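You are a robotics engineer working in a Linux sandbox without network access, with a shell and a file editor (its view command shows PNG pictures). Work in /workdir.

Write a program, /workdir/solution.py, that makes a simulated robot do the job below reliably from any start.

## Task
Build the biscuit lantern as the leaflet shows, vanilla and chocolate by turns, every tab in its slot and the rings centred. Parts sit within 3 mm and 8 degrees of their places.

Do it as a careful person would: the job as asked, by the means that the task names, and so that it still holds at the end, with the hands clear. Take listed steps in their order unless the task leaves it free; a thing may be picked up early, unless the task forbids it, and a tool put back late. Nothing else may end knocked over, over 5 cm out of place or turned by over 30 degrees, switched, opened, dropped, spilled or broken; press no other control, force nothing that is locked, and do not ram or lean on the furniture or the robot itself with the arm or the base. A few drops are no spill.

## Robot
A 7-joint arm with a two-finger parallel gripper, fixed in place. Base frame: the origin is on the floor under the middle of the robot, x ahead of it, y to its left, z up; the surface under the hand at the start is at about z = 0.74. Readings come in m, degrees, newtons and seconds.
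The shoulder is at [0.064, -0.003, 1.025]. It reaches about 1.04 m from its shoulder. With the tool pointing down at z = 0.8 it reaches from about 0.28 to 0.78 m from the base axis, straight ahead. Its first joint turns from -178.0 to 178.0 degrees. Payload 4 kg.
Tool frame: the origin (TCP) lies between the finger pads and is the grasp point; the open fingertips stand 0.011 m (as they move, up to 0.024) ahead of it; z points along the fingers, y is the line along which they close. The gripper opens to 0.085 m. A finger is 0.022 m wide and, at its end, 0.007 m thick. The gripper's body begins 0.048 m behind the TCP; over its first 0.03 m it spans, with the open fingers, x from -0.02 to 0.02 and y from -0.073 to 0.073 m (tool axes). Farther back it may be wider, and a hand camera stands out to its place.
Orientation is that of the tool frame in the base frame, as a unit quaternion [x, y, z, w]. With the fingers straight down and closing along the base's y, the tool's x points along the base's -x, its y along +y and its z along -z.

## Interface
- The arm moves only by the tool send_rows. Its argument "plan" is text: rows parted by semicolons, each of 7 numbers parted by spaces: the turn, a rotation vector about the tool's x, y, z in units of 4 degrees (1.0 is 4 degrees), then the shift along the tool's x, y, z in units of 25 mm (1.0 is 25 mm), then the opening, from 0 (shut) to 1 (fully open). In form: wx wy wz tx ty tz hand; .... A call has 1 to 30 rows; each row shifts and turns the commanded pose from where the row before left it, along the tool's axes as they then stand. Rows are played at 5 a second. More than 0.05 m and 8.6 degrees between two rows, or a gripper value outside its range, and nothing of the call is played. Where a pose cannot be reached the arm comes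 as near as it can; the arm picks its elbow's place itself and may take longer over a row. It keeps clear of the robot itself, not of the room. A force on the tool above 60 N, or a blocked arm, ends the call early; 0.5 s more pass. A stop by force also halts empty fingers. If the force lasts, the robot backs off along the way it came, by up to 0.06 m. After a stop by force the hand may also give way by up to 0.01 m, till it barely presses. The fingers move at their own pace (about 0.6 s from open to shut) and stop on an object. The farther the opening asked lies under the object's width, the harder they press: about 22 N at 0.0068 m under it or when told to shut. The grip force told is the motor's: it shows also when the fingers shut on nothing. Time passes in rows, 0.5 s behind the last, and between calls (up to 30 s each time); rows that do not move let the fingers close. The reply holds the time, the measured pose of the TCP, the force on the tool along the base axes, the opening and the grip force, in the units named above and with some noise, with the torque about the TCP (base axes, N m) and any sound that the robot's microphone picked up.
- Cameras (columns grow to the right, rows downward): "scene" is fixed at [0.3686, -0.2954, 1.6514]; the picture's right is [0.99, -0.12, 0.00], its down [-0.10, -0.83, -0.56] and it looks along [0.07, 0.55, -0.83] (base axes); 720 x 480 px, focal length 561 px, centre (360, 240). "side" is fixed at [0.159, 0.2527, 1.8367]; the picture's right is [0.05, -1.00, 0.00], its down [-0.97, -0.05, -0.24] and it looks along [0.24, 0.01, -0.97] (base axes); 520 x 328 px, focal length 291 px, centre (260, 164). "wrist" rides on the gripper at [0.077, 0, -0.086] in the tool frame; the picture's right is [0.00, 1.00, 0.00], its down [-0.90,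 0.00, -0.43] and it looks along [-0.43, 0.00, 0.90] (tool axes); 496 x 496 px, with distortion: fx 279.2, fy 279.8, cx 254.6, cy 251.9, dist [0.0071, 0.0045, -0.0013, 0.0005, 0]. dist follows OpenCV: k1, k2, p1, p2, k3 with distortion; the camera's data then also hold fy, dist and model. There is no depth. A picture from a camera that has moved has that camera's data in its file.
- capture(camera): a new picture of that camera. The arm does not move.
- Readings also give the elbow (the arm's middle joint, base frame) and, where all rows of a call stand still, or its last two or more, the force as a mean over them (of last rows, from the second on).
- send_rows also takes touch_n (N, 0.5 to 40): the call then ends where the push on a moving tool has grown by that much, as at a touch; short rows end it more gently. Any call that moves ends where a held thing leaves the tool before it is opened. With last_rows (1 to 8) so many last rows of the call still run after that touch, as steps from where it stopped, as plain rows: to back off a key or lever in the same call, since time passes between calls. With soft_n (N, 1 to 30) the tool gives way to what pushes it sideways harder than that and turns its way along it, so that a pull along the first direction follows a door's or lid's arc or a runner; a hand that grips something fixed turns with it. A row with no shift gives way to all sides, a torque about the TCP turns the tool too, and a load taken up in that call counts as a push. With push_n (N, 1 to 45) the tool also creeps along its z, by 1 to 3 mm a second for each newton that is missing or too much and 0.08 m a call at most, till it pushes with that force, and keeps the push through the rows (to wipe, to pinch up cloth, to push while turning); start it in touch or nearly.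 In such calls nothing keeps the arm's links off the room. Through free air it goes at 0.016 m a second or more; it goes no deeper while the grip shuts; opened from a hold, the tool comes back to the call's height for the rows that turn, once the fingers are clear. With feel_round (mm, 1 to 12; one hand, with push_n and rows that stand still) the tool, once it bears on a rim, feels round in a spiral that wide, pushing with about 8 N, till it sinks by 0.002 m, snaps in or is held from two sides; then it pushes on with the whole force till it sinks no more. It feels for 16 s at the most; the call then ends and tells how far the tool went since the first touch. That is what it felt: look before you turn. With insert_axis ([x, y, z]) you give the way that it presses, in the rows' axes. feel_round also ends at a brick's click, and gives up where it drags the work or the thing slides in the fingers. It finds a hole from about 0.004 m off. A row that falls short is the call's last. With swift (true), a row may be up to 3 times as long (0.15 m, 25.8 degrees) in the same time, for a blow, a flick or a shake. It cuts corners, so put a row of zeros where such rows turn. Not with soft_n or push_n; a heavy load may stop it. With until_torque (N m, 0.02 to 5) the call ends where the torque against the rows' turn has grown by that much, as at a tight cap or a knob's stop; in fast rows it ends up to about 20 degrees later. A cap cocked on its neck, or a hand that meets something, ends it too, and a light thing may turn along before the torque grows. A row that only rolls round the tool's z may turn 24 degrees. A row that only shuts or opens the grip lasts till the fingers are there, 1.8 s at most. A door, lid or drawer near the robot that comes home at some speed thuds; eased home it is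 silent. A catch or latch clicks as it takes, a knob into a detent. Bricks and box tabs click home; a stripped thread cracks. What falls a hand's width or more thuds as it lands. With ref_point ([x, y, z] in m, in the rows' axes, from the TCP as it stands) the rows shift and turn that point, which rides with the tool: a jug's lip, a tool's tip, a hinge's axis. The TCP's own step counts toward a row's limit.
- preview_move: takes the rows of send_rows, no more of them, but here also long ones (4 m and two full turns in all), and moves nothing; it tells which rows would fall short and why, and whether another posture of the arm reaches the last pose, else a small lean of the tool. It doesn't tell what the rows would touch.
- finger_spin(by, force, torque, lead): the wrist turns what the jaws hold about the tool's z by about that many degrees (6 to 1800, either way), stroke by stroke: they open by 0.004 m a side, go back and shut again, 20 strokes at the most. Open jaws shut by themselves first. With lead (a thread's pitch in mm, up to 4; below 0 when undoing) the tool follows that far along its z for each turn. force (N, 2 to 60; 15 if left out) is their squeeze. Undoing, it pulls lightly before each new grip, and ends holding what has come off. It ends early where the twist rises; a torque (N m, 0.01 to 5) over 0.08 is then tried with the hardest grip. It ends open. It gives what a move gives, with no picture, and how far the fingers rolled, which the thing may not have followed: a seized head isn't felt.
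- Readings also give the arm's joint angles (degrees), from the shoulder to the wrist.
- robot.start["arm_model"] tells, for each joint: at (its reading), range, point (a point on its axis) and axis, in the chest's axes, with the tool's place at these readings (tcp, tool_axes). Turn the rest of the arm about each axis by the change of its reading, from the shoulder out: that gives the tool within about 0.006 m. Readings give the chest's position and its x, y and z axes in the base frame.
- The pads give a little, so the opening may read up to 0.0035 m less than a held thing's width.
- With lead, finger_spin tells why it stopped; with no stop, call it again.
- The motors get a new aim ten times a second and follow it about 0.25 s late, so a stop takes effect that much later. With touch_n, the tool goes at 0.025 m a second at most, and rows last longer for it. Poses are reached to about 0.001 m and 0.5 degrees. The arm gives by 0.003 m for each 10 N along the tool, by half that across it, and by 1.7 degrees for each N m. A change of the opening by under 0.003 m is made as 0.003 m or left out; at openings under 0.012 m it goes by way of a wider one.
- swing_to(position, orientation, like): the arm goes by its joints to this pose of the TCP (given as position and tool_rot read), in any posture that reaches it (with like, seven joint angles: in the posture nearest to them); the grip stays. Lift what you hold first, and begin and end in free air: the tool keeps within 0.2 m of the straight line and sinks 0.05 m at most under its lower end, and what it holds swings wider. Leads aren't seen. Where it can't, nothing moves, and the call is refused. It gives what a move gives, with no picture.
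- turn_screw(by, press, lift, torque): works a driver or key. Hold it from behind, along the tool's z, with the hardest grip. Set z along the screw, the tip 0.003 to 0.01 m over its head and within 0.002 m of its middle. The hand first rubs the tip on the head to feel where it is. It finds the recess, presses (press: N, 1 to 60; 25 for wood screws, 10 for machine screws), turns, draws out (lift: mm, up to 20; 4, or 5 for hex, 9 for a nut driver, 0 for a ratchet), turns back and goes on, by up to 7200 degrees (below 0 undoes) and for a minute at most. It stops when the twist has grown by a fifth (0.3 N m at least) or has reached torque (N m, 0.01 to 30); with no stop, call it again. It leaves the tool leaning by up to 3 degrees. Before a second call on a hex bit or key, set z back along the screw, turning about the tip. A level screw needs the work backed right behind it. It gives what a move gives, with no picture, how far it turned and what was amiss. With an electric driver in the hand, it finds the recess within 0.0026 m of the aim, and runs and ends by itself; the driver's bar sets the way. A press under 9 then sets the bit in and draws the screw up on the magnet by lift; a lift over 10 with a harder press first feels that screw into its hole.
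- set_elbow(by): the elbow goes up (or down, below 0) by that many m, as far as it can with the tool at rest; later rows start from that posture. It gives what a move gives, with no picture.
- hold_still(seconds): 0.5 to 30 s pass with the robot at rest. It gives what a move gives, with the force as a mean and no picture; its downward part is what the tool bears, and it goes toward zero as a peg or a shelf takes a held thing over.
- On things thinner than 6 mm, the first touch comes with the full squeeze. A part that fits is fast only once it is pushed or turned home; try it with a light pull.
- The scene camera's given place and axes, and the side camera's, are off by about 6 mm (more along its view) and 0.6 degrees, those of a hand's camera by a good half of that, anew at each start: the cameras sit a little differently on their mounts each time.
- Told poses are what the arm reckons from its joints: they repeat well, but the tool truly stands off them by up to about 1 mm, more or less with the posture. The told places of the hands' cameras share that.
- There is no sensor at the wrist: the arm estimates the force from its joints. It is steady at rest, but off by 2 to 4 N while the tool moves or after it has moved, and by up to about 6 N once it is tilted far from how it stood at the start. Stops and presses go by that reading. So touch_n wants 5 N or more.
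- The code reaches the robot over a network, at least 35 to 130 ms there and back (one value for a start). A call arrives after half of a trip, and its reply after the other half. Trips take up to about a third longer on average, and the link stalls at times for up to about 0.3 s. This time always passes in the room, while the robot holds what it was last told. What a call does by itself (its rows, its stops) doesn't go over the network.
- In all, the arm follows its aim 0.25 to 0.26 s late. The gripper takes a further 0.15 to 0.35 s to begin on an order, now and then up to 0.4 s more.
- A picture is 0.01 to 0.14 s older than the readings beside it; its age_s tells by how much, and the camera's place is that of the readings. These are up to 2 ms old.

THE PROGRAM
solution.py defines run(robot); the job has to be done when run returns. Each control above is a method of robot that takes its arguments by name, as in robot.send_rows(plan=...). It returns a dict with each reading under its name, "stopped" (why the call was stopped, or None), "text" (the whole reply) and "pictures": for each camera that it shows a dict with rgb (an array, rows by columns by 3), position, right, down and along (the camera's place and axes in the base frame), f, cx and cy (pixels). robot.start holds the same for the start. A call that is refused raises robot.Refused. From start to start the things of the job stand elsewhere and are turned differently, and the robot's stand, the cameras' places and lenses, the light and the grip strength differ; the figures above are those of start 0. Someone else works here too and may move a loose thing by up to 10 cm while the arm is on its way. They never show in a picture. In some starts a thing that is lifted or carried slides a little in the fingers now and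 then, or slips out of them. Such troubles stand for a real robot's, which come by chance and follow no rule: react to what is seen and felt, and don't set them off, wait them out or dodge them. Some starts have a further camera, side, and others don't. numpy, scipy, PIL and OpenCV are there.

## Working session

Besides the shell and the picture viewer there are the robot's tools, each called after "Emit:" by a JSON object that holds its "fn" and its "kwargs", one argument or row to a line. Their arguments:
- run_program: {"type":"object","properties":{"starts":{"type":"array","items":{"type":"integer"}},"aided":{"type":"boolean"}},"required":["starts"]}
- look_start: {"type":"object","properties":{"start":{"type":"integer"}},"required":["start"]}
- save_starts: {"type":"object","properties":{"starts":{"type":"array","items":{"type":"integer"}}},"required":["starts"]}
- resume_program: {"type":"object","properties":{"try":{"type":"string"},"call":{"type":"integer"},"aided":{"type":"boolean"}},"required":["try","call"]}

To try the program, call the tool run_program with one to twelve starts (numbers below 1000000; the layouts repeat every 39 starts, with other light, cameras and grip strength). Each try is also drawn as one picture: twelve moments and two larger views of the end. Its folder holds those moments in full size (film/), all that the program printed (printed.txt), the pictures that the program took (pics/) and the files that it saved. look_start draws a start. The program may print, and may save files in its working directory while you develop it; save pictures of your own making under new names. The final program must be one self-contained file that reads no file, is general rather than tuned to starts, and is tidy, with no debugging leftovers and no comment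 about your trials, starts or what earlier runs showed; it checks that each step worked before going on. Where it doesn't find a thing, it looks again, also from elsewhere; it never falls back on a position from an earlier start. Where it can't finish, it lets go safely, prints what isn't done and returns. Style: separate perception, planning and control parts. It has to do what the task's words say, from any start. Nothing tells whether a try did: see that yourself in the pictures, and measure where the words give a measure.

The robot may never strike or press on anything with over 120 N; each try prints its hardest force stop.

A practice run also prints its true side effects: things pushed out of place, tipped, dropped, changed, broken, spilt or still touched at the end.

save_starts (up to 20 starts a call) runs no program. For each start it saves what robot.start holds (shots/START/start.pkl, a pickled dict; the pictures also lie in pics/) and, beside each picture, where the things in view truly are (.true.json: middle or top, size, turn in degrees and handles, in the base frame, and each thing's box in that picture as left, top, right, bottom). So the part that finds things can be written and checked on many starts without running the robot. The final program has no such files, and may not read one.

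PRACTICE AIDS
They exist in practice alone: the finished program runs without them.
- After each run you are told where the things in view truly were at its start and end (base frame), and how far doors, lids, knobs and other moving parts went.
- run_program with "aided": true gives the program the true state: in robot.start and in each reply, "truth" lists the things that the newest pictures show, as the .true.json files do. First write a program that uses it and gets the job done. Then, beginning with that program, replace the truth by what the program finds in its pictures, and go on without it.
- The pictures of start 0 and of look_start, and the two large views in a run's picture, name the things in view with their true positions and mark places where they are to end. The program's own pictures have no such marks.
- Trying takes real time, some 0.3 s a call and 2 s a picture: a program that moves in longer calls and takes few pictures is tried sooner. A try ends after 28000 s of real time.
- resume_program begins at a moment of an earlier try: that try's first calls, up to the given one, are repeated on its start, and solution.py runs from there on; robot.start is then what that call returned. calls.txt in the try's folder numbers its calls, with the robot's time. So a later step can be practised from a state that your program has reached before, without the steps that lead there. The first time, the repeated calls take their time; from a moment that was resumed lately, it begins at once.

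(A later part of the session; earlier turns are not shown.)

```bash
cd /workdir; ls; cat src/a_geometry.py src/b_solids.py
```

```text
cal0.pkl
cal8.pkl
dev.py
exp1.py
exp2.py
exp3.py
exp4.py
exp5.py
exp6.py
exp7.py
kin.py
layouts.json
lib0.py
mont.py
pics
rect.pkl
runs
shots
solution.py
src
start0
sv26.pkl
sv28.pkl
t_cal.py
t_col.py
t_m.py
t_m2.py
t_ring.py
t_s.py
t_sh2.py
t_shapes.py
truth.py
v
"""Builds the biscuit lantern: candle, windows, roof, rings, leaves and finial, in the leaflet's order.

Parts of this file: geometry, shapes, perception, planning, control, and the job itself.
Lengths are in metres and angles in degrees unless said otherwise; poses are 4 x 4 matrices.
"""
import functools
import itertools

import cv2
import numpy as np
from scipy.spatial import ConvexHull
from scipy.spatial.transform import Rotation

# ======================================================================================================================
# Geometry
# ======================================================================================================================

MM = 0.001
UP = np.array([0.0, 0.0, 1.0])


def unit(v):
    v = np.asarray(v, float)
    return v / np.maximum(np.linalg.norm(v, axis=-1, keepdims=True), 1e-12)


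def wrap(angle, period=360.0):
    return (angle + period / 2) % period - period / 2


def heading(angle):
    return np.array([np.cos(np.radians(angle)), np.sin(np.radians(angle)), 0.0])


def bearing(v):
    return float(np.degrees(np.arctan2(v[1], v[0])))


def angle_between(a, b):
    return float(np.degrees(np.arccos(np.clip(unit(a) @ unit(b), -1, 1))))


def frame(position=(0, 0, 0), axes=None):
    pose = np.eye(4)
    pose[:3, 3] = position
    if axes is not None:
        pose[:3, :3] = axes
    return pose


def shift(x=0.0, y=0.0, z=0.0):
    return frame((x, y, z))


def turn(x=0.0, y=0.0, z=0.0):
    """The pose that turns by the rotation vector (x, y, z)."""
    return frame(axes=cv2.Rodrigues(np.radians([float(x), float(y), float(z)]))[0])


def turn_of(pose):
    return Rotation.from_matrix(pose[:3, :3]).as_rotvec(degrees=True)


def inverse(pose):
    return frame(-pose[:3, :3].T @ pose[:3, 3], pose[:3, :3].T)


def carry(pose, points):
    return np.asarray(points, float) @ pose[:3, :3].T + pose[:3, 3]


def raised(pose, height):
    return shift(z=height) @ pose


def nudged(pose, change):
    """The pose shifted by change[:3] and turned about its own origin by change[3:], both in the outer axes."""
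    return frame(pose[:3, 3] + change[:3], turn(*change[3:6])[:3, :3] @ pose[:3, :3])


def difference(pose, other):
    """The change that nudges `other` into `pose`."""
    return np.r_[pose[:3, 3] - other[:3, 3], turn_of(frame(axes=pose[:3, :3] @ other[:3, :3].T))]


def distance(pose, other):
    return float(np.linalg.norm(pose[:3, 3] - other[:3, 3]))


def tilt_of(pose):
    return angle_between(pose[:3, 2], UP)


def turn_onto(a, b):
    """The shortest turn that takes direction a to direction b."""
    axis = np.cross(a, b)
    if np.linalg.norm(axis) < 1e-9:
        axis = np.cross(a, [0.6, 0.8, 0.0] if abs(a[2]) > 0.5 else UP)
    return turn(*(unit(axis) * angle_between(a, b)))


def levelled(pose):
    """The same pose with its z axis set upright."""
    return frame(pose[:3, 3], turn_onto(pose[:3, 2], UP)[:3, :3] @ pose[:3, :3])


# ======================================================================================================================
# Shapes
# ======================================================================================================================

class Solid:
    """A lump with flat faces. A face is a list of loops: its outline, anticlockwise from outside, then its holes."""

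    def __init__(self, faces):
        self.faces = [[np.asarray(loop, float) for loop in face] for face in faces]
        self.corners = np.unique(np.vstack([face[0] for face in self.faces]).round(7), axis=0)
        self.planes = np.unique(ConvexHull(self.corners).equations.round(5), axis=0)

    def moved(self, pose):
        return Solid([[carry(pose, loop) for loop in face] for face in self.faces])

    def gap(self, points):
        """How far points lie outside the solid's hull, at least."""
        return (points @ self.planes[:, :3].T + self.planes[:, 3]).max(-1)

    def hides(self, eye, points):
        """Whether the solid's hull stands between the eye and each point."""
        normals, offsets = self.planes[:, :3], self.planes[:, 3]
        slope = (points - eye) @ normals.T
        cut = -(normals @ eye + offsets) / np.where(np.abs(slope) < 1e-12, 1e-12, slope)
        enter = np.where(slope < 0, cut, 0).max(1)
        leave = np.where(slope >= 0, cut, 1).min(1)
        return enter < np.minimum(leave, 0.995)

    def marks(self, spacing):
        """Points along the edges, each with the edge's direction and the normals of the faces left and right of it."""
        edges = {}
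        for face in self.faces:
            normal = unit(np.cross(face[0], np.roll(face[0], -1, 0)).sum(0))
            for loop in face:
                for a, b in zip(loop, np.roll(loop, -1, 0)):
                    key = tuple(sorted((tuple(a.round(6) + 0.0), tuple(b.round(6) + 0.0))))
                    edges.setdefault(key, []).append((a, b, normal))
        marks = []
        for sides in edges.values():
            if len(sides) == 2 and sides[0][2] @ sides[1][2] < 0.9995:
                (a, b, left), (_, _, right) = sides
                count = int(np.linalg.norm(b - a) / spacing + 0.8)
                marks += [np.r_[a + (b - a) * (k + 0.5) / count, unit(b - a), left, right] for k in range(count)]
        return np.array(marks)

    def skin(self, spacing):
        """Points spread over the faces."""
        points = [self.corners]
        for face in self.faces:
            origin = face[0][0]
            normal = unit(np.cross(face[0], np.roll(face[0], -1, 0)).sum(0))
            first = unit(face[0][1] - origin)
            axes = np.array([first, np.cross(normal, first)])
            loops = [((loop - origin) @ axes.T / MM).astype(np.float32) for loop in face]
            low, high = loops[0].min(0), loops[0].max(0)
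            counts = np.ceil((high - low) * MM / spacing).astype(int)
            for cell in np.ndindex(*counts):
                spot = low + (high - low) * (np.array(cell) + 0.5) / counts
                inside = [cv2.pointPolygonTest(loop, spot.tolist(), False) > 0 for loop in loops]
                if inside[0] and not any(inside[1:]):
                    points.append([origin + spot * MM @ axes])
        return np.vstack(points)


def walls(lower, upper):
    n = len(lower)
    return [[[lower[i], lower[(i + 1) % n], upper[(i + 1) % n], upper[i]]] for i in range(n)]


def at_height(outline, z):
    return np.c_[outline, np.full(len(outline), z)]


def circle(radius, count=32, start=0.0):
    angles = np.radians(start) + np.arange(count) * 2 * np.pi / count
    return np.c_[radius * np.cos(angles), radius * np.sin(angles)]


def rectangle(x0, x1, y0, y1):
    return np.array([[x0, y0], [x1, y0], [x1, y1], [x0, y1]], float)


def mirrored(half):
    """A symmetric outline from its right half, given from the foot up."""
    half = np.asarray(half, float)
    return np.vstack([half, (half[half[:, 0] > 0] * [-1, 1])[::-1]])


def loft(levels):
    """A solid through (anticlockwise outline, height) pairs in mm, from the foot up."""
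    loops = [at_height(outline, z) * MM for outline, z in levels]
    faces = [[loops[0][::-1]], [loops[-1]]]
    for lower, upper in zip(loops, loops[1:]):
        faces += walls(lower, upper)
    return Solid(faces)


def prism(outline, z0, z1, holes=()):
    """An upright prism, in mm. Of its holes only the upper rims count as edges."""
    lower, upper = at_height(outline, z0) * MM, at_height(outline, z1) * MM
    rims = [at_height(hole[::-1], z1) * MM for hole in holes]
    faces = [[upper] + rims, [lower[::-1]]] + walls(lower, upper)
    for rim in rims:
        faces += walls(rim - 0.1 * MM * UP, rim)
    return Solid(faces)


def box(x0, x1, y0, y1, z0, z1):
    return prism(rectangle(x0, x1, y0, y1), z0, z1)


def lathe(profile, count=24):
    """A round solid from (radius, height) pairs in mm."""
    return loft([(circle(radius, count), z) for radius, z in profile])


def slab(outline, thickness):
    """An upright plate, in mm: the outline lies in x and z, the thickness along y."""
    return prism(outline, -thickness / 2, thickness / 2).moved(turn(x=90))


class Shape:
    """A few solids that make one thing, its colour, and whether its edges are crisp or rounded."""

    def __init__(self, solids, colour=None, spacing=1.5 * MM, crisp=True):
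        self.solids = solids
        self.colour = colour
        self.spacing = spacing
        self.crisp = crisp
        self.corners = np.vstack([solid.corners for solid in solids])
        self.middle = (self.corners.min(0) + self.corners.max(0)) / 2
        self.radius = np.linalg.norm(self.corners - self.middle, axis=1).max()

    def marks(self):
        """For each solid, the marks of those edges that no other solid covers."""
        found = []
        for solid in self.solids:
            marks = solid.marks(self.spacing)
            for other in self.solids:
                marks = marks[(other is solid) | (other.gap(marks[:, :3]) > 0.05 * MM)]
            found.append(marks)
        return found

    def skin(self):
        return np.vstack([solid.skin(3 * self.spacing) for solid in self.solids] + [m[::2, :3] for m in self.marks])

    def gap(self, points):
        return np.min([solid.gap(points) for solid in self.solids], 0)

    def hides(self, eye, points, but=None):
        hidden = np.zeros(len(points), bool)
        for solid in self.solids:
            if solid is not but:
                hidden |= solid.hides(eye, points)
        return hidden
```

```bash
cd /workdir; cat src/c_parts.py
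```

```text
# The hand, in the tool's axes.

FULL_OPENING = 85 * MM
HALF_PAD = 11 * MM


def tip_ahead(opening):
    """How far the fingertips stand ahead of the TCP: they swing forward as they shut."""
    return 11 * MM + np.sqrt((57.5 * MM) ** 2 - (opening / 2 - 5.6 * MM) ** 2) - 44 * MM


@functools.cache
def fingers_at(half_millimetres):
    y, tip = half_millimetres / 4, tip_ahead(half_millimetres / 2 * MM) / MM
    finger = [box(-11, 11, y, y + 7.5, tip - 38, tip),
              loft([(rectangle(-13.5, 13.5, y + 1, y + 31), tip - 46), (rectangle(-7.5, 7.5, y + 3, y + 13.5), tip - 6.5)]),
              loft([(rectangle(-20, 20, 7, 62 + y / 3.5), -72), (rectangle(-20, 20, y + 2, y + 32), tip - 42)])]
    return Shape(finger + [solid.moved(turn(z=180)) for solid in finger] + [box(-22, 22, -68, 68, -90, -64)])


def fingers_shape(opening):
    return fingers_at(round(min(opening, FULL_OPENING) / MM * 2))


WRIST = Shape([lathe([(46, -300), (46, -95), (38, -78)], 12), box(-58, 0, -30, 30, -130, -84),
               box(30, 97, -26, 26, -126, -78), lathe([(78, -230), (78, -160)], 12)], spacing=3 * MM)


class Grip:
    """A way to hold a part: the tool's pose in the part's axes, the width held, and how much it is disliked."""

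    def __init__(self, tool, width, slack, cost):
        self.tool = tool
        self.width = width
        self.approach_opening = min(width + 2 * slack, FULL_OPENING)
        self.release_opening = min(width + 9 * MM, FULL_OPENING)
        self.cost = cost


def grips(closing, down, deepest, width, tilts, cost=0.0, slack=8.0):
    """Grips that close along `closing` and reach along `down` to the point `deepest` (mm), tilted by each of `tilts`."""
    closing, down = unit(closing), unit(down)
    side = np.cross(closing, down)
    found = []
    for tilt in tilts:
        cos, sin = np.cos(np.radians(tilt)), np.sin(np.radians(tilt))
        along = down * cos + side * sin
        tips = np.array(deepest) * MM + HALF_PAD * (side * cos * np.clip(tilt / 30, -1, 1) - down * abs(sin))
        tool = frame(tips - along * tip_ahead(width * MM), np.c_[np.cross(closing, along), closing, along])
        found += [Grip(tool @ turn(z=flip), width * MM, slack * MM, cost) for flip in (0, 180)]
    return found


# The parts. Each has z up as it stands in the lantern.

class Kind:
    """A kind of thing: its shape, the turns that leave it alike, the ways it can rest, and the ways to hold it."""

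    def __init__(self, name, shape, turns=1, rests=(), holds=(), patches=()):
        self.name = name
        self.shape = shape
        self.alike = [turn(z=360 * k / turns) for k in range(turns)]
        self.rests = [np.eye(4), *rests]
        self.grips = list(holds)
        self.patches = list(patches)
        self.colours = {shape.colour, *(colour for colour, _ in patches)} - {None}

    def probes(self):
        """A few points on the thing, by colour; a patch is a solid within which it has another colour."""
        coloured = [(self.shape.colour, solid) for solid in self.shape.solids if self.shape.colour] + self.patches
        points = {colour: [] for colour in self.colours}
        for k, (colour, solid) in enumerate(coloured):
            skin = solid.skin(self.shape.radius / 12)[len(solid.corners):]
            for other, patch in coloured[k + 1:]:
                skin = skin[(other == colour) | (patch.gap(skin) > 0.5 * MM)]
            points[colour] += list(skin)
        total = sum(map(len, points.values()))
        return [(colour, np.random.default_rng(0).permutation(found)[:12 + 70 * len(found) // total])
                for colour, found in sorted(points.items())]


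X, Y, Z = np.eye(3)
SMALL_TILTS = (0, -8, 8, -16, 16, -24, 24, -32, 32)
LARGE_TILTS = (-40, 40, -50, 50, -60, 60, -70, 70)
FLAT = [turn(x=90), turn(x=-90)]
ON_EDGE = [turn(y=90), turn(y=-90)]

SLOT_RADIUS = 48.25
WINDOW_HEIGHT = 80
BASE_THICKNESS = 12
ROOF_THICKNESS = 14
RING_THICKNESS = 11
BASE_ABOVE_TABLE = 24 * MM
TRAY_HEIGHT = 10 * MM


def hexagon(thickness, colour):
    slot = rectangle(SLOT_RADIUS - 4.15, SLOT_RADIUS + 4.15, -13.6, 13.6)
    slots = [carry(turn(z=60 * k), at_height(slot, 0))[:, :2] for k in range(6)]
    return Shape([prism(circle(71.6, 6, 30), -thickness, 0, slots + [circle(19.55)])], colour)


def tab(length):
    return slab(mirrored([(10.5, -length), (12.5, 2 - length), (12.5, 0)]), 7)


def window(colour, pane):
    body = box(-24, 24, -3.5, 3.5, 0, WINDOW_HEIGHT)
    shape = Shape([body, tab(11), tab(6).moved(shift(z=WINDOW_HEIGHT * MM) @ turn(y=180))], colour)
    holds = grips(Y, -Z, (0, 0, 58), 7, SMALL_TILTS) + grips(X, -Z, (0, 0, 55), 48, SMALL_TILTS + LARGE_TILTS[:2], 2.5)
    for side in (1, -1):
        holds += grips(Y, -Z, (12 * side, 0, 56), 7, (40 * side, 50 * side), 3)
        holds += grips(X, side * Y, (0, 2.3 * side, 58), 48, [-side * tilt for tilt in (30, 40, 50, 60)], 3)
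    glass = slab(mirrored([(13.2, 14), (13.2, 49), (10, 58), (0, 70)]), 7.2)
    return Kind(colour + " window", shape, 2, FLAT + ON_EDGE + [turn(y=180)], holds, [(pane, glass)])


def leaf(colour):
    shape = Shape([slab(mirrored([(17, 0), (17, 14), (15.7, 19), (8, 26.7), (0, 33.8)]), 7), tab(7)], colour, MM)
    holds = grips(X, -Z, (0, 0, 3.5), 34, SMALL_TILTS) + grips(Y, -Z, (0, 0, 12), 7, SMALL_TILTS + LARGE_TILTS[:4], 2)
    for side in (1, -1):
        holds += grips(X, side * Y, (0, 2.3 * side, 8), 34, [-side * tilt for tilt in (30, 40, 50, 60)], 3)
    return Kind(colour + " leaf", shape, 2, FLAT + ON_EDGE + [turn(y=133), turn(y=-133)], holds)


def ring(name, colour, radius, hole):
    outline = circle(radius * np.where(np.arange(32) % 2, 1, 0.967))
    shape = Shape([prism(outline, -RING_THICKNESS, 0, [circle(hole)])], colour, crisp=False)
    return Kind(name + " ring", shape, 16, FLAT[:1], grips(Y, -Z, (0, 0, -9), radius * 1.962, SMALL_TILTS))


def candle():
    flame = lathe([(3.2, 31), (4.2, 34.5), (2.6, 42), (0.5, 48)], 10)
    shape = Shape([lathe([(17, 0), (18.5, 1.5), (18.5, 29.5), (17, 31)]), flame], "white")
    holds = grips(Y, -Z, (0, 0, 15), 37, SMALL_TILTS + LARGE_TILTS)
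    return Kind("candle", shape, 24, FLAT[:1] + [turn(x=24), turn(x=180)], holds, [("gold", flame)])


def finial():
    outer, inner = np.radians(np.linspace(-90, 59, 14)), np.radians(np.linspace(45, -90, 12)[1:])
    half = np.vstack([np.c_[16 * np.cos(outer), 29.5 + 16 * np.sin(outer)],
                      np.c_[11.7 * np.cos(inner), 34.9 + 11.7 * np.sin(inner)]])
    shape = Shape([lathe([(3, -16), (4.1, -14.5), (4.1, 0)], 12), lathe([(8.5, 0), (9, 1), (9, 13.5), (8, 15)]),
                   slab(mirrored(half.round(3)), 6.5)], "gold", MM)
    holds = grips(Y, -Z, (0, 0, 17), 6.5, SMALL_TILTS + LARGE_TILTS[:4], slack=10)
    for side, roll in itertools.product((1, -1), (0, -20, 20)):
        holds += grips(heading(roll), side * heading(roll + 90), (0, 3.5 * side, 29.5), 32,
                       [-side * tilt for tilt in (30, 40, 50, 60)], 3 + abs(roll) / 20)
    return Kind("finial", shape, 2, [turn(x=90) @ turn(z=roll) for roll in (0, -20, 20, 90)], holds)


FLAVOURS = ("vanilla", "chocolate")
PLATE_RIM = [box(66, 74, -14, 14, -9, -8).moved(turn(z=60 * k)) for k in range(6)]
BASE = Kind("base", hexagon(BASE_THICKNESS - 1, "chocolate"), 6, patches=[("blue", solid) for solid in PLATE_RIM])
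ROOF = Kind("roof", hexagon(ROOF_THICKNESS, "vanilla"), 6, holds=grips(X, -Z, (39.1, 0, -12), 45.8, SMALL_TILTS[:5]))
WINDOWS = {"vanilla": window("vanilla", "red"), "chocolate": window("chocolate", "gold")}
LEAVES = {flavour: leaf(flavour) for flavour in FLAVOURS}
RINGS = [ring("largest", "chocolate", 41, 17), ring("large", "vanilla", 35.5, 14.5),
         ring("middle", "chocolate", 28.8, 12), ring("small", "vanilla", 22, 8.8), ring("smallest", "chocolate", 14.8, 5.5)]
CANDLE = candle()
FINIAL = finial()


# The rack holds windows and leaves upright in sockets. Its y points to the back of the table, its z = 0 on the table.

RACK_ROWS = [(WINDOWS["vanilla"], 98.7), (WINDOWS["chocolate"], 33.7), (LEAVES["chocolate"], -36.3), (LEAVES["vanilla"], -96.3)]
RACK_PLACES = [(kind, shift(x * MM, y * MM, 22 * MM)) for kind, y in RACK_ROWS for x in (-85, 0, 85)]
RACK = Kind("rack", Shape([box(-120, 120, -175, 135, 0, 10)], spacing=4 * MM),
            patches=[(colour, solid.moved(place)) for kind, place in RACK_PLACES
                     for colour, solid in [(kind.shape.colour, kind.shape.solids[0])] + kind.patches])
SOCKET = Kind("socket", Shape([prism(rectangle(-18.5, 18.5, -9, 9), -12, 0, [rectangle(-13.6, 13.6, -4.2, 4.2)])]), 2)
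HOLDER = Kind("holder", Shape([prism(circle(10.5, 16), 10, 32, [circle(4.8, 16)])]))
HOLDER_PLACE = shift(35 * MM, -150 * MM)
LEAFLET = Kind("leaflet", Shape([box(-205, 205, 0, 1, 0, 290).moved(turn(x=-30))], "white", 5 * MM))
```

```bash
cd /workdir; cat src/d_vision.py
```

```text
# ======================================================================================================================
# Perception: pictures and model fitting
# ======================================================================================================================

def ramp(values, low, high):
    return np.clip((values - low) / (high - low), 0, 1)


class Camera:
    """What has been learnt about one camera: the error of its told place, and its colour cast."""

    def __init__(self):
        self.correction = np.eye(4)
        self.casts = []

    def colour_maps(self, rgb):
        """How much each pixel looks like each colour of the kit, from 0 to 1, whatever the light."""
        red, green, blue = np.moveaxis(np.log(cv2.GaussianBlur(rgb, (0, 0), 1.0) + 8), -1, 0)
        light = (red + green + blue) / 3
        flavour, warmth = red - 1.8 * green + 0.8 * blue, red - blue
        lit = light > np.percentile(light, 40)
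        if len(self.casts) < 9:
            self.casts.append(np.median(flavour[lit]))
        flavour, warmth, light = flavour - np.median(self.casts), warmth - np.median(warmth[lit]), light - np.median(light[lit])
        vanilla = ramp(-flavour, 0.07, 0.17) * ramp(warmth, -0.55, -0.35)
        return {"chocolate": ramp(flavour, 0.09, 0.2) * ramp(flavour, 0.9, 0.65),
                "vanilla": vanilla,
                "gold": ramp(-flavour, 0.17, 0.37) * vanilla,
                "red": ramp(flavour, 0.45, 0.7),
                "blue": ramp(-warmth, 0.6, 1.0),
                "white": ramp(light, 0.1, 0.35) * (1 - vanilla) * ramp(warmth, 0.3, 0.1)}


class View:
    """One picture, with its camera's data and, for the hand's camera, the state of the hand."""

    def __init__(self, picture, camera=None, tool=None, opening=None):
        self.rgb = np.asarray(picture["rgb"], np.float32)
        self.size = np.array(self.rgb.shape[1::-1])
        self.focal = np.array([picture["f"], picture.get("fy", picture["f"])])
        self.centre = np.array([picture["cx"], picture["cy"]]) - 0.5
        self.lens = np.asarray(picture.get("dist", np.zeros(5)), float)
        axes = np.c_[picture["right"], picture["down"], picture["along"]]
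        self.told = frame(picture["position"], Rotation.from_matrix(axes).as_matrix())
        self.camera = camera or Camera()
        self.tool = tool
        self.opening = opening
        self.smooth = cv2.GaussianBlur(self.rgb, (0, 0), 0.6)
        self.colours = self.camera.colour_maps(self.rgb)

    @property
    def pose(self):
        return self.told @ self.camera.correction

    def pixels(self, points):
        """Pixels of points given in the camera's axes."""
        x, y = np.moveaxis(points[..., :2] / np.maximum(points[..., 2:], 0.01), -1, 0)
        k1, k2, p1, p2, k3 = self.lens
        r2 = np.minimum(x * x + y * y, 3.0)
        scale = 1 + r2 * (k1 + r2 * (k2 + r2 * k3))
        u = x * scale + 2 * p1 * x * y + p2 * (r2 + 2 * x * x)
        v = y * scale + 2 * p2 * x * y + p1 * (r2 + 2 * y * y)
        return np.stack([u, v], -1) * self.focal + self.centre

    def project(self, points):
        return self.pixels(carry(inverse(self.pose), points))

    def rays(self, pixels):
        matrix = np.array([[self.focal[0], 0, self.centre[0]], [0, self.focal[1], self.centre[1]], [0, 0, 1]])
        flat = cv2.undistortPoints(np.asarray(pixels, float).reshape(-1, 1, 2), matrix, self.lens).reshape(-1, 2)
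        return unit(np.c_[flat, np.ones(len(flat))] @ self.pose[:3, :3].T)

    def on_level(self, pixels, z):
        """Where the rays of these pixels meet the level z."""
        rays, eye = self.rays(pixels), self.pose[:3, 3]
        return eye + rays * (z - eye[2]) / np.minimum(rays[:, 2:], -1e-3)

    def shows(self, pixels, margin=0):
        return np.all((pixels >= margin) & (pixels <= self.size - 1 - margin), axis=-1)

    def hand(self):
        """The hand as a thing that blocks this view: a list of (shape, pose)."""
        return [] if self.tool is None else [(fingers_shape(self.opening), self.tool)]

    def silhouette(self, shape, pose):
        """The pixels that a shape covers, holes and hollows included."""
        mask = np.zeros(self.rgb.shape[:2], np.uint8)
        for solid in shape.solids:
            corners = carry(inverse(self.pose) @ pose, solid.corners)
            if corners[:, 2].min() > 0.005:
                cv2.fillConvexPoly(mask, cv2.convexHull(self.pixels(corners).clip(-3000, 3000).round().astype(np.int32)), 1)
        return mask


def sample(image, pixels):
    flat = np.asarray(pixels, np.float32).reshape(-1, 2)
    rows = -(-len(flat) // 1000)
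    grid = np.resize(flat, (rows, 1000, 2))
    values = cv2.remap(image, grid, None, cv2.INTER_LINEAR, borderMode=cv2.BORDER_REPLICATE)
    return values.reshape((rows * 1000,) + image.shape[2:])[:len(flat)].reshape(pixels.shape[:-1] + image.shape[2:])


def in_sight(view, points, blockers):
    """Which points (base frame) the view shows past the blockers, a list of (shape, pose)."""
    eye = view.pose[:3, 3]
    local = carry(inverse(view.pose), points)
    seen = (local[:, 2] > 0.02) & view.shows(view.pixels(local), 4)
    rays = unit(points - eye)
    for shape, pose in blockers:
        middle = carry(pose, shape.middle) - eye
        near = seen & (middle @ middle - (rays @ middle) ** 2 < shape.radius ** 2)
        if near.any():
            back = inverse(pose)
            seen[near] = ~shape.hides(carry(back, eye), carry(back, points[near]))
    return seen


def outline_marks(view, shape, pose, blockers, creases):
    """The shape's edge marks that the view should show: points, directions, and which of them lie on its outline."""
    eye = carry(inverse(pose), view.pose[:3, 3])
    found = []
    for solid, marks in zip(shape.solids, shape.marks):
        points, along, left, right = np.split(marks, 4, 1)
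        towards = unit(eye - points)
        facing = np.c_[(left * towards).sum(1), (right * towards).sum(1)]
        rim = facing[:, 0] * facing[:, 1] < 0
        sharp = (left * right).sum(1) < 0.6
        keep = rim | (sharp & (facing.min(1) > 0.12) & creases & shape.crisp)
        keep &= ~sharp | (facing.max(1) > 0.12)
        keep &= np.abs((along * towards).sum(1)) < 0.95
        keep[keep] = ~shape.hides(eye, points[keep], but=solid)
        found.append(np.c_[points, along * np.where(facing[:, :1] > 0, 1, -1), rim][keep])
    found = np.vstack(found)
    found = found[in_sight(view, carry(pose, found[:, :3]), blockers)]
    return found[:, :3], found[:, 3:6], found[:, 6] > 0


class Sighting:
    """The edges of one shape in one view: where the model puts them and where the picture has them."""

    def __init__(self, view, shape, pose, blockers, reach):
        self.view = view
        self.points, along, self.rim = outline_marks(view, shape, pose, blockers, creases=reach < 5)
        self.count = len(self.points)
        if self.count:
            self._search(shape, pose, along, reach)

    def _search(self, shape, pose, along, reach):
        view, step = self.view, 0.5
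        self.expected = view.project(carry(pose, self.points))
        tangent = unit(view.project(carry(pose, self.points + along * 0.1 * MM)) - self.expected)
        self.normal = np.c_[-tangent[:, 1], tangent[:, 0]]
        offsets = np.arange(-reach - 3, reach + 3.01, step)
        line = self.expected[:, None] + offsets[:, None] * self.normal[:, None]
        profile = np.mean([sample(view.smooth, line + side * tangent[:, None]) for side in (-1, 0, 1)], 0)
        contrast = np.linalg.norm(np.gradient(profile, step, axis=1), axis=2)
        merit = np.minimum(contrast / (profile.mean(2) + 30) / 0.08, 4) ** 0.5
        if shape.colour:
            inside = sample(view.colours[shape.colour], line)
            drop = np.roll(inside, 4, 1) - np.roll(inside, -4, 1)
            merit *= np.where(self.rim[:, None], np.clip(0.35 + drop, 0.05, 1), 0.5)
        peak = (contrast >= np.roll(contrast, 1, 1)) & (contrast > np.roll(contrast, -1, 1)) & (contrast > 1.5)
        merit *= peak & (np.abs(offsets) <= reach)
        best = (merit * np.exp(-0.5 * (offsets / (0.7 * reach)) ** 2)).argmax(1).clip(1, len(offsets) - 2)
        rows = np.arange(self.count)
        before, at, after = (contrast[rows, best + k] for k in (-1, 0, 1))
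        fine = np.clip(0.5 * (before - after) / np.minimum(before - 2 * at + after, -1e-6), -0.5, 0.5)
        self.offset = offsets[best] + fine * step
        self.weight = np.minimum(merit[rows, best], 1.0)

    def errors(self, placing):
        """How far (px) the found edges lie outside the model's, were the shape at `placing` in the camera's axes."""
        moved = self.view.pixels(carry(placing, self.points)) - self.expected
        return self.offset - (moved * self.normal).sum(1)


class Fit:
    """The result of an alignment: the values found, their spread, and the share of edges that the pictures bear out."""

    def __init__(self, values, covariance, support, count):
        self.values = values
        self.covariance = covariance
        self.support = support
        self.count = count


def align(subjects, spread, reaches):
    """Finds the values that lay the models' edges on the pictures' edges.

    subjects(values) lists (view, shape, pose, blockers); spread is how far each value may be from zero.
    """
    spread = np.asarray(spread, float)
    values = np.zeros(len(spread))

    def placings(at):
        return [inverse(view.pose) @ pose for view, _, pose, _ in subjects(at)]

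    covariance, support, count = np.diag(spread ** 2), 0.0, 0
    for reach in reaches:
        sightings = [Sighting(*subject, reach) for subject in subjects(values)]
        used = [k for k, sighting in enumerate(sightings) if sighting.count]
        if not used:
            return Fit(values, covariance, 0.0, 0)

        def errors(at):
            placed = placings(at)
            return np.concatenate([sightings[k].errors(placed[k]) for k in used])

        weight = np.concatenate([sightings[k].weight for k in used])
        base = errors(values)
        slopes = np.array([(base - errors(values + step)) / 1e-3 for step in np.diag(spread) * 1e-3]).T
        change = np.zeros(len(values))
        for scale in np.geomspace(reach, max(reach / 5, 0.5), 6):
            left = base - slopes @ change
            trust = weight / (1 + (left / scale) ** 2) ** 2 / (4 * max(scale, 0.5) ** 2)
            system = slopes.T @ (slopes * trust[:, None]) + np.eye(len(values))
            change = np.linalg.solve(system, slopes.T @ (trust * base) - values / spread)
        values = values + change * spread
        covariance = np.linalg.inv(system) * np.outer(spread, spread)
        support = float(np.mean(np.exp(-(errors(values) / 1.2) ** 2) * ramp(weight, 0.05, 0.3)))
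        count = len(base)
    return Fit(values, covariance, support, count)
```

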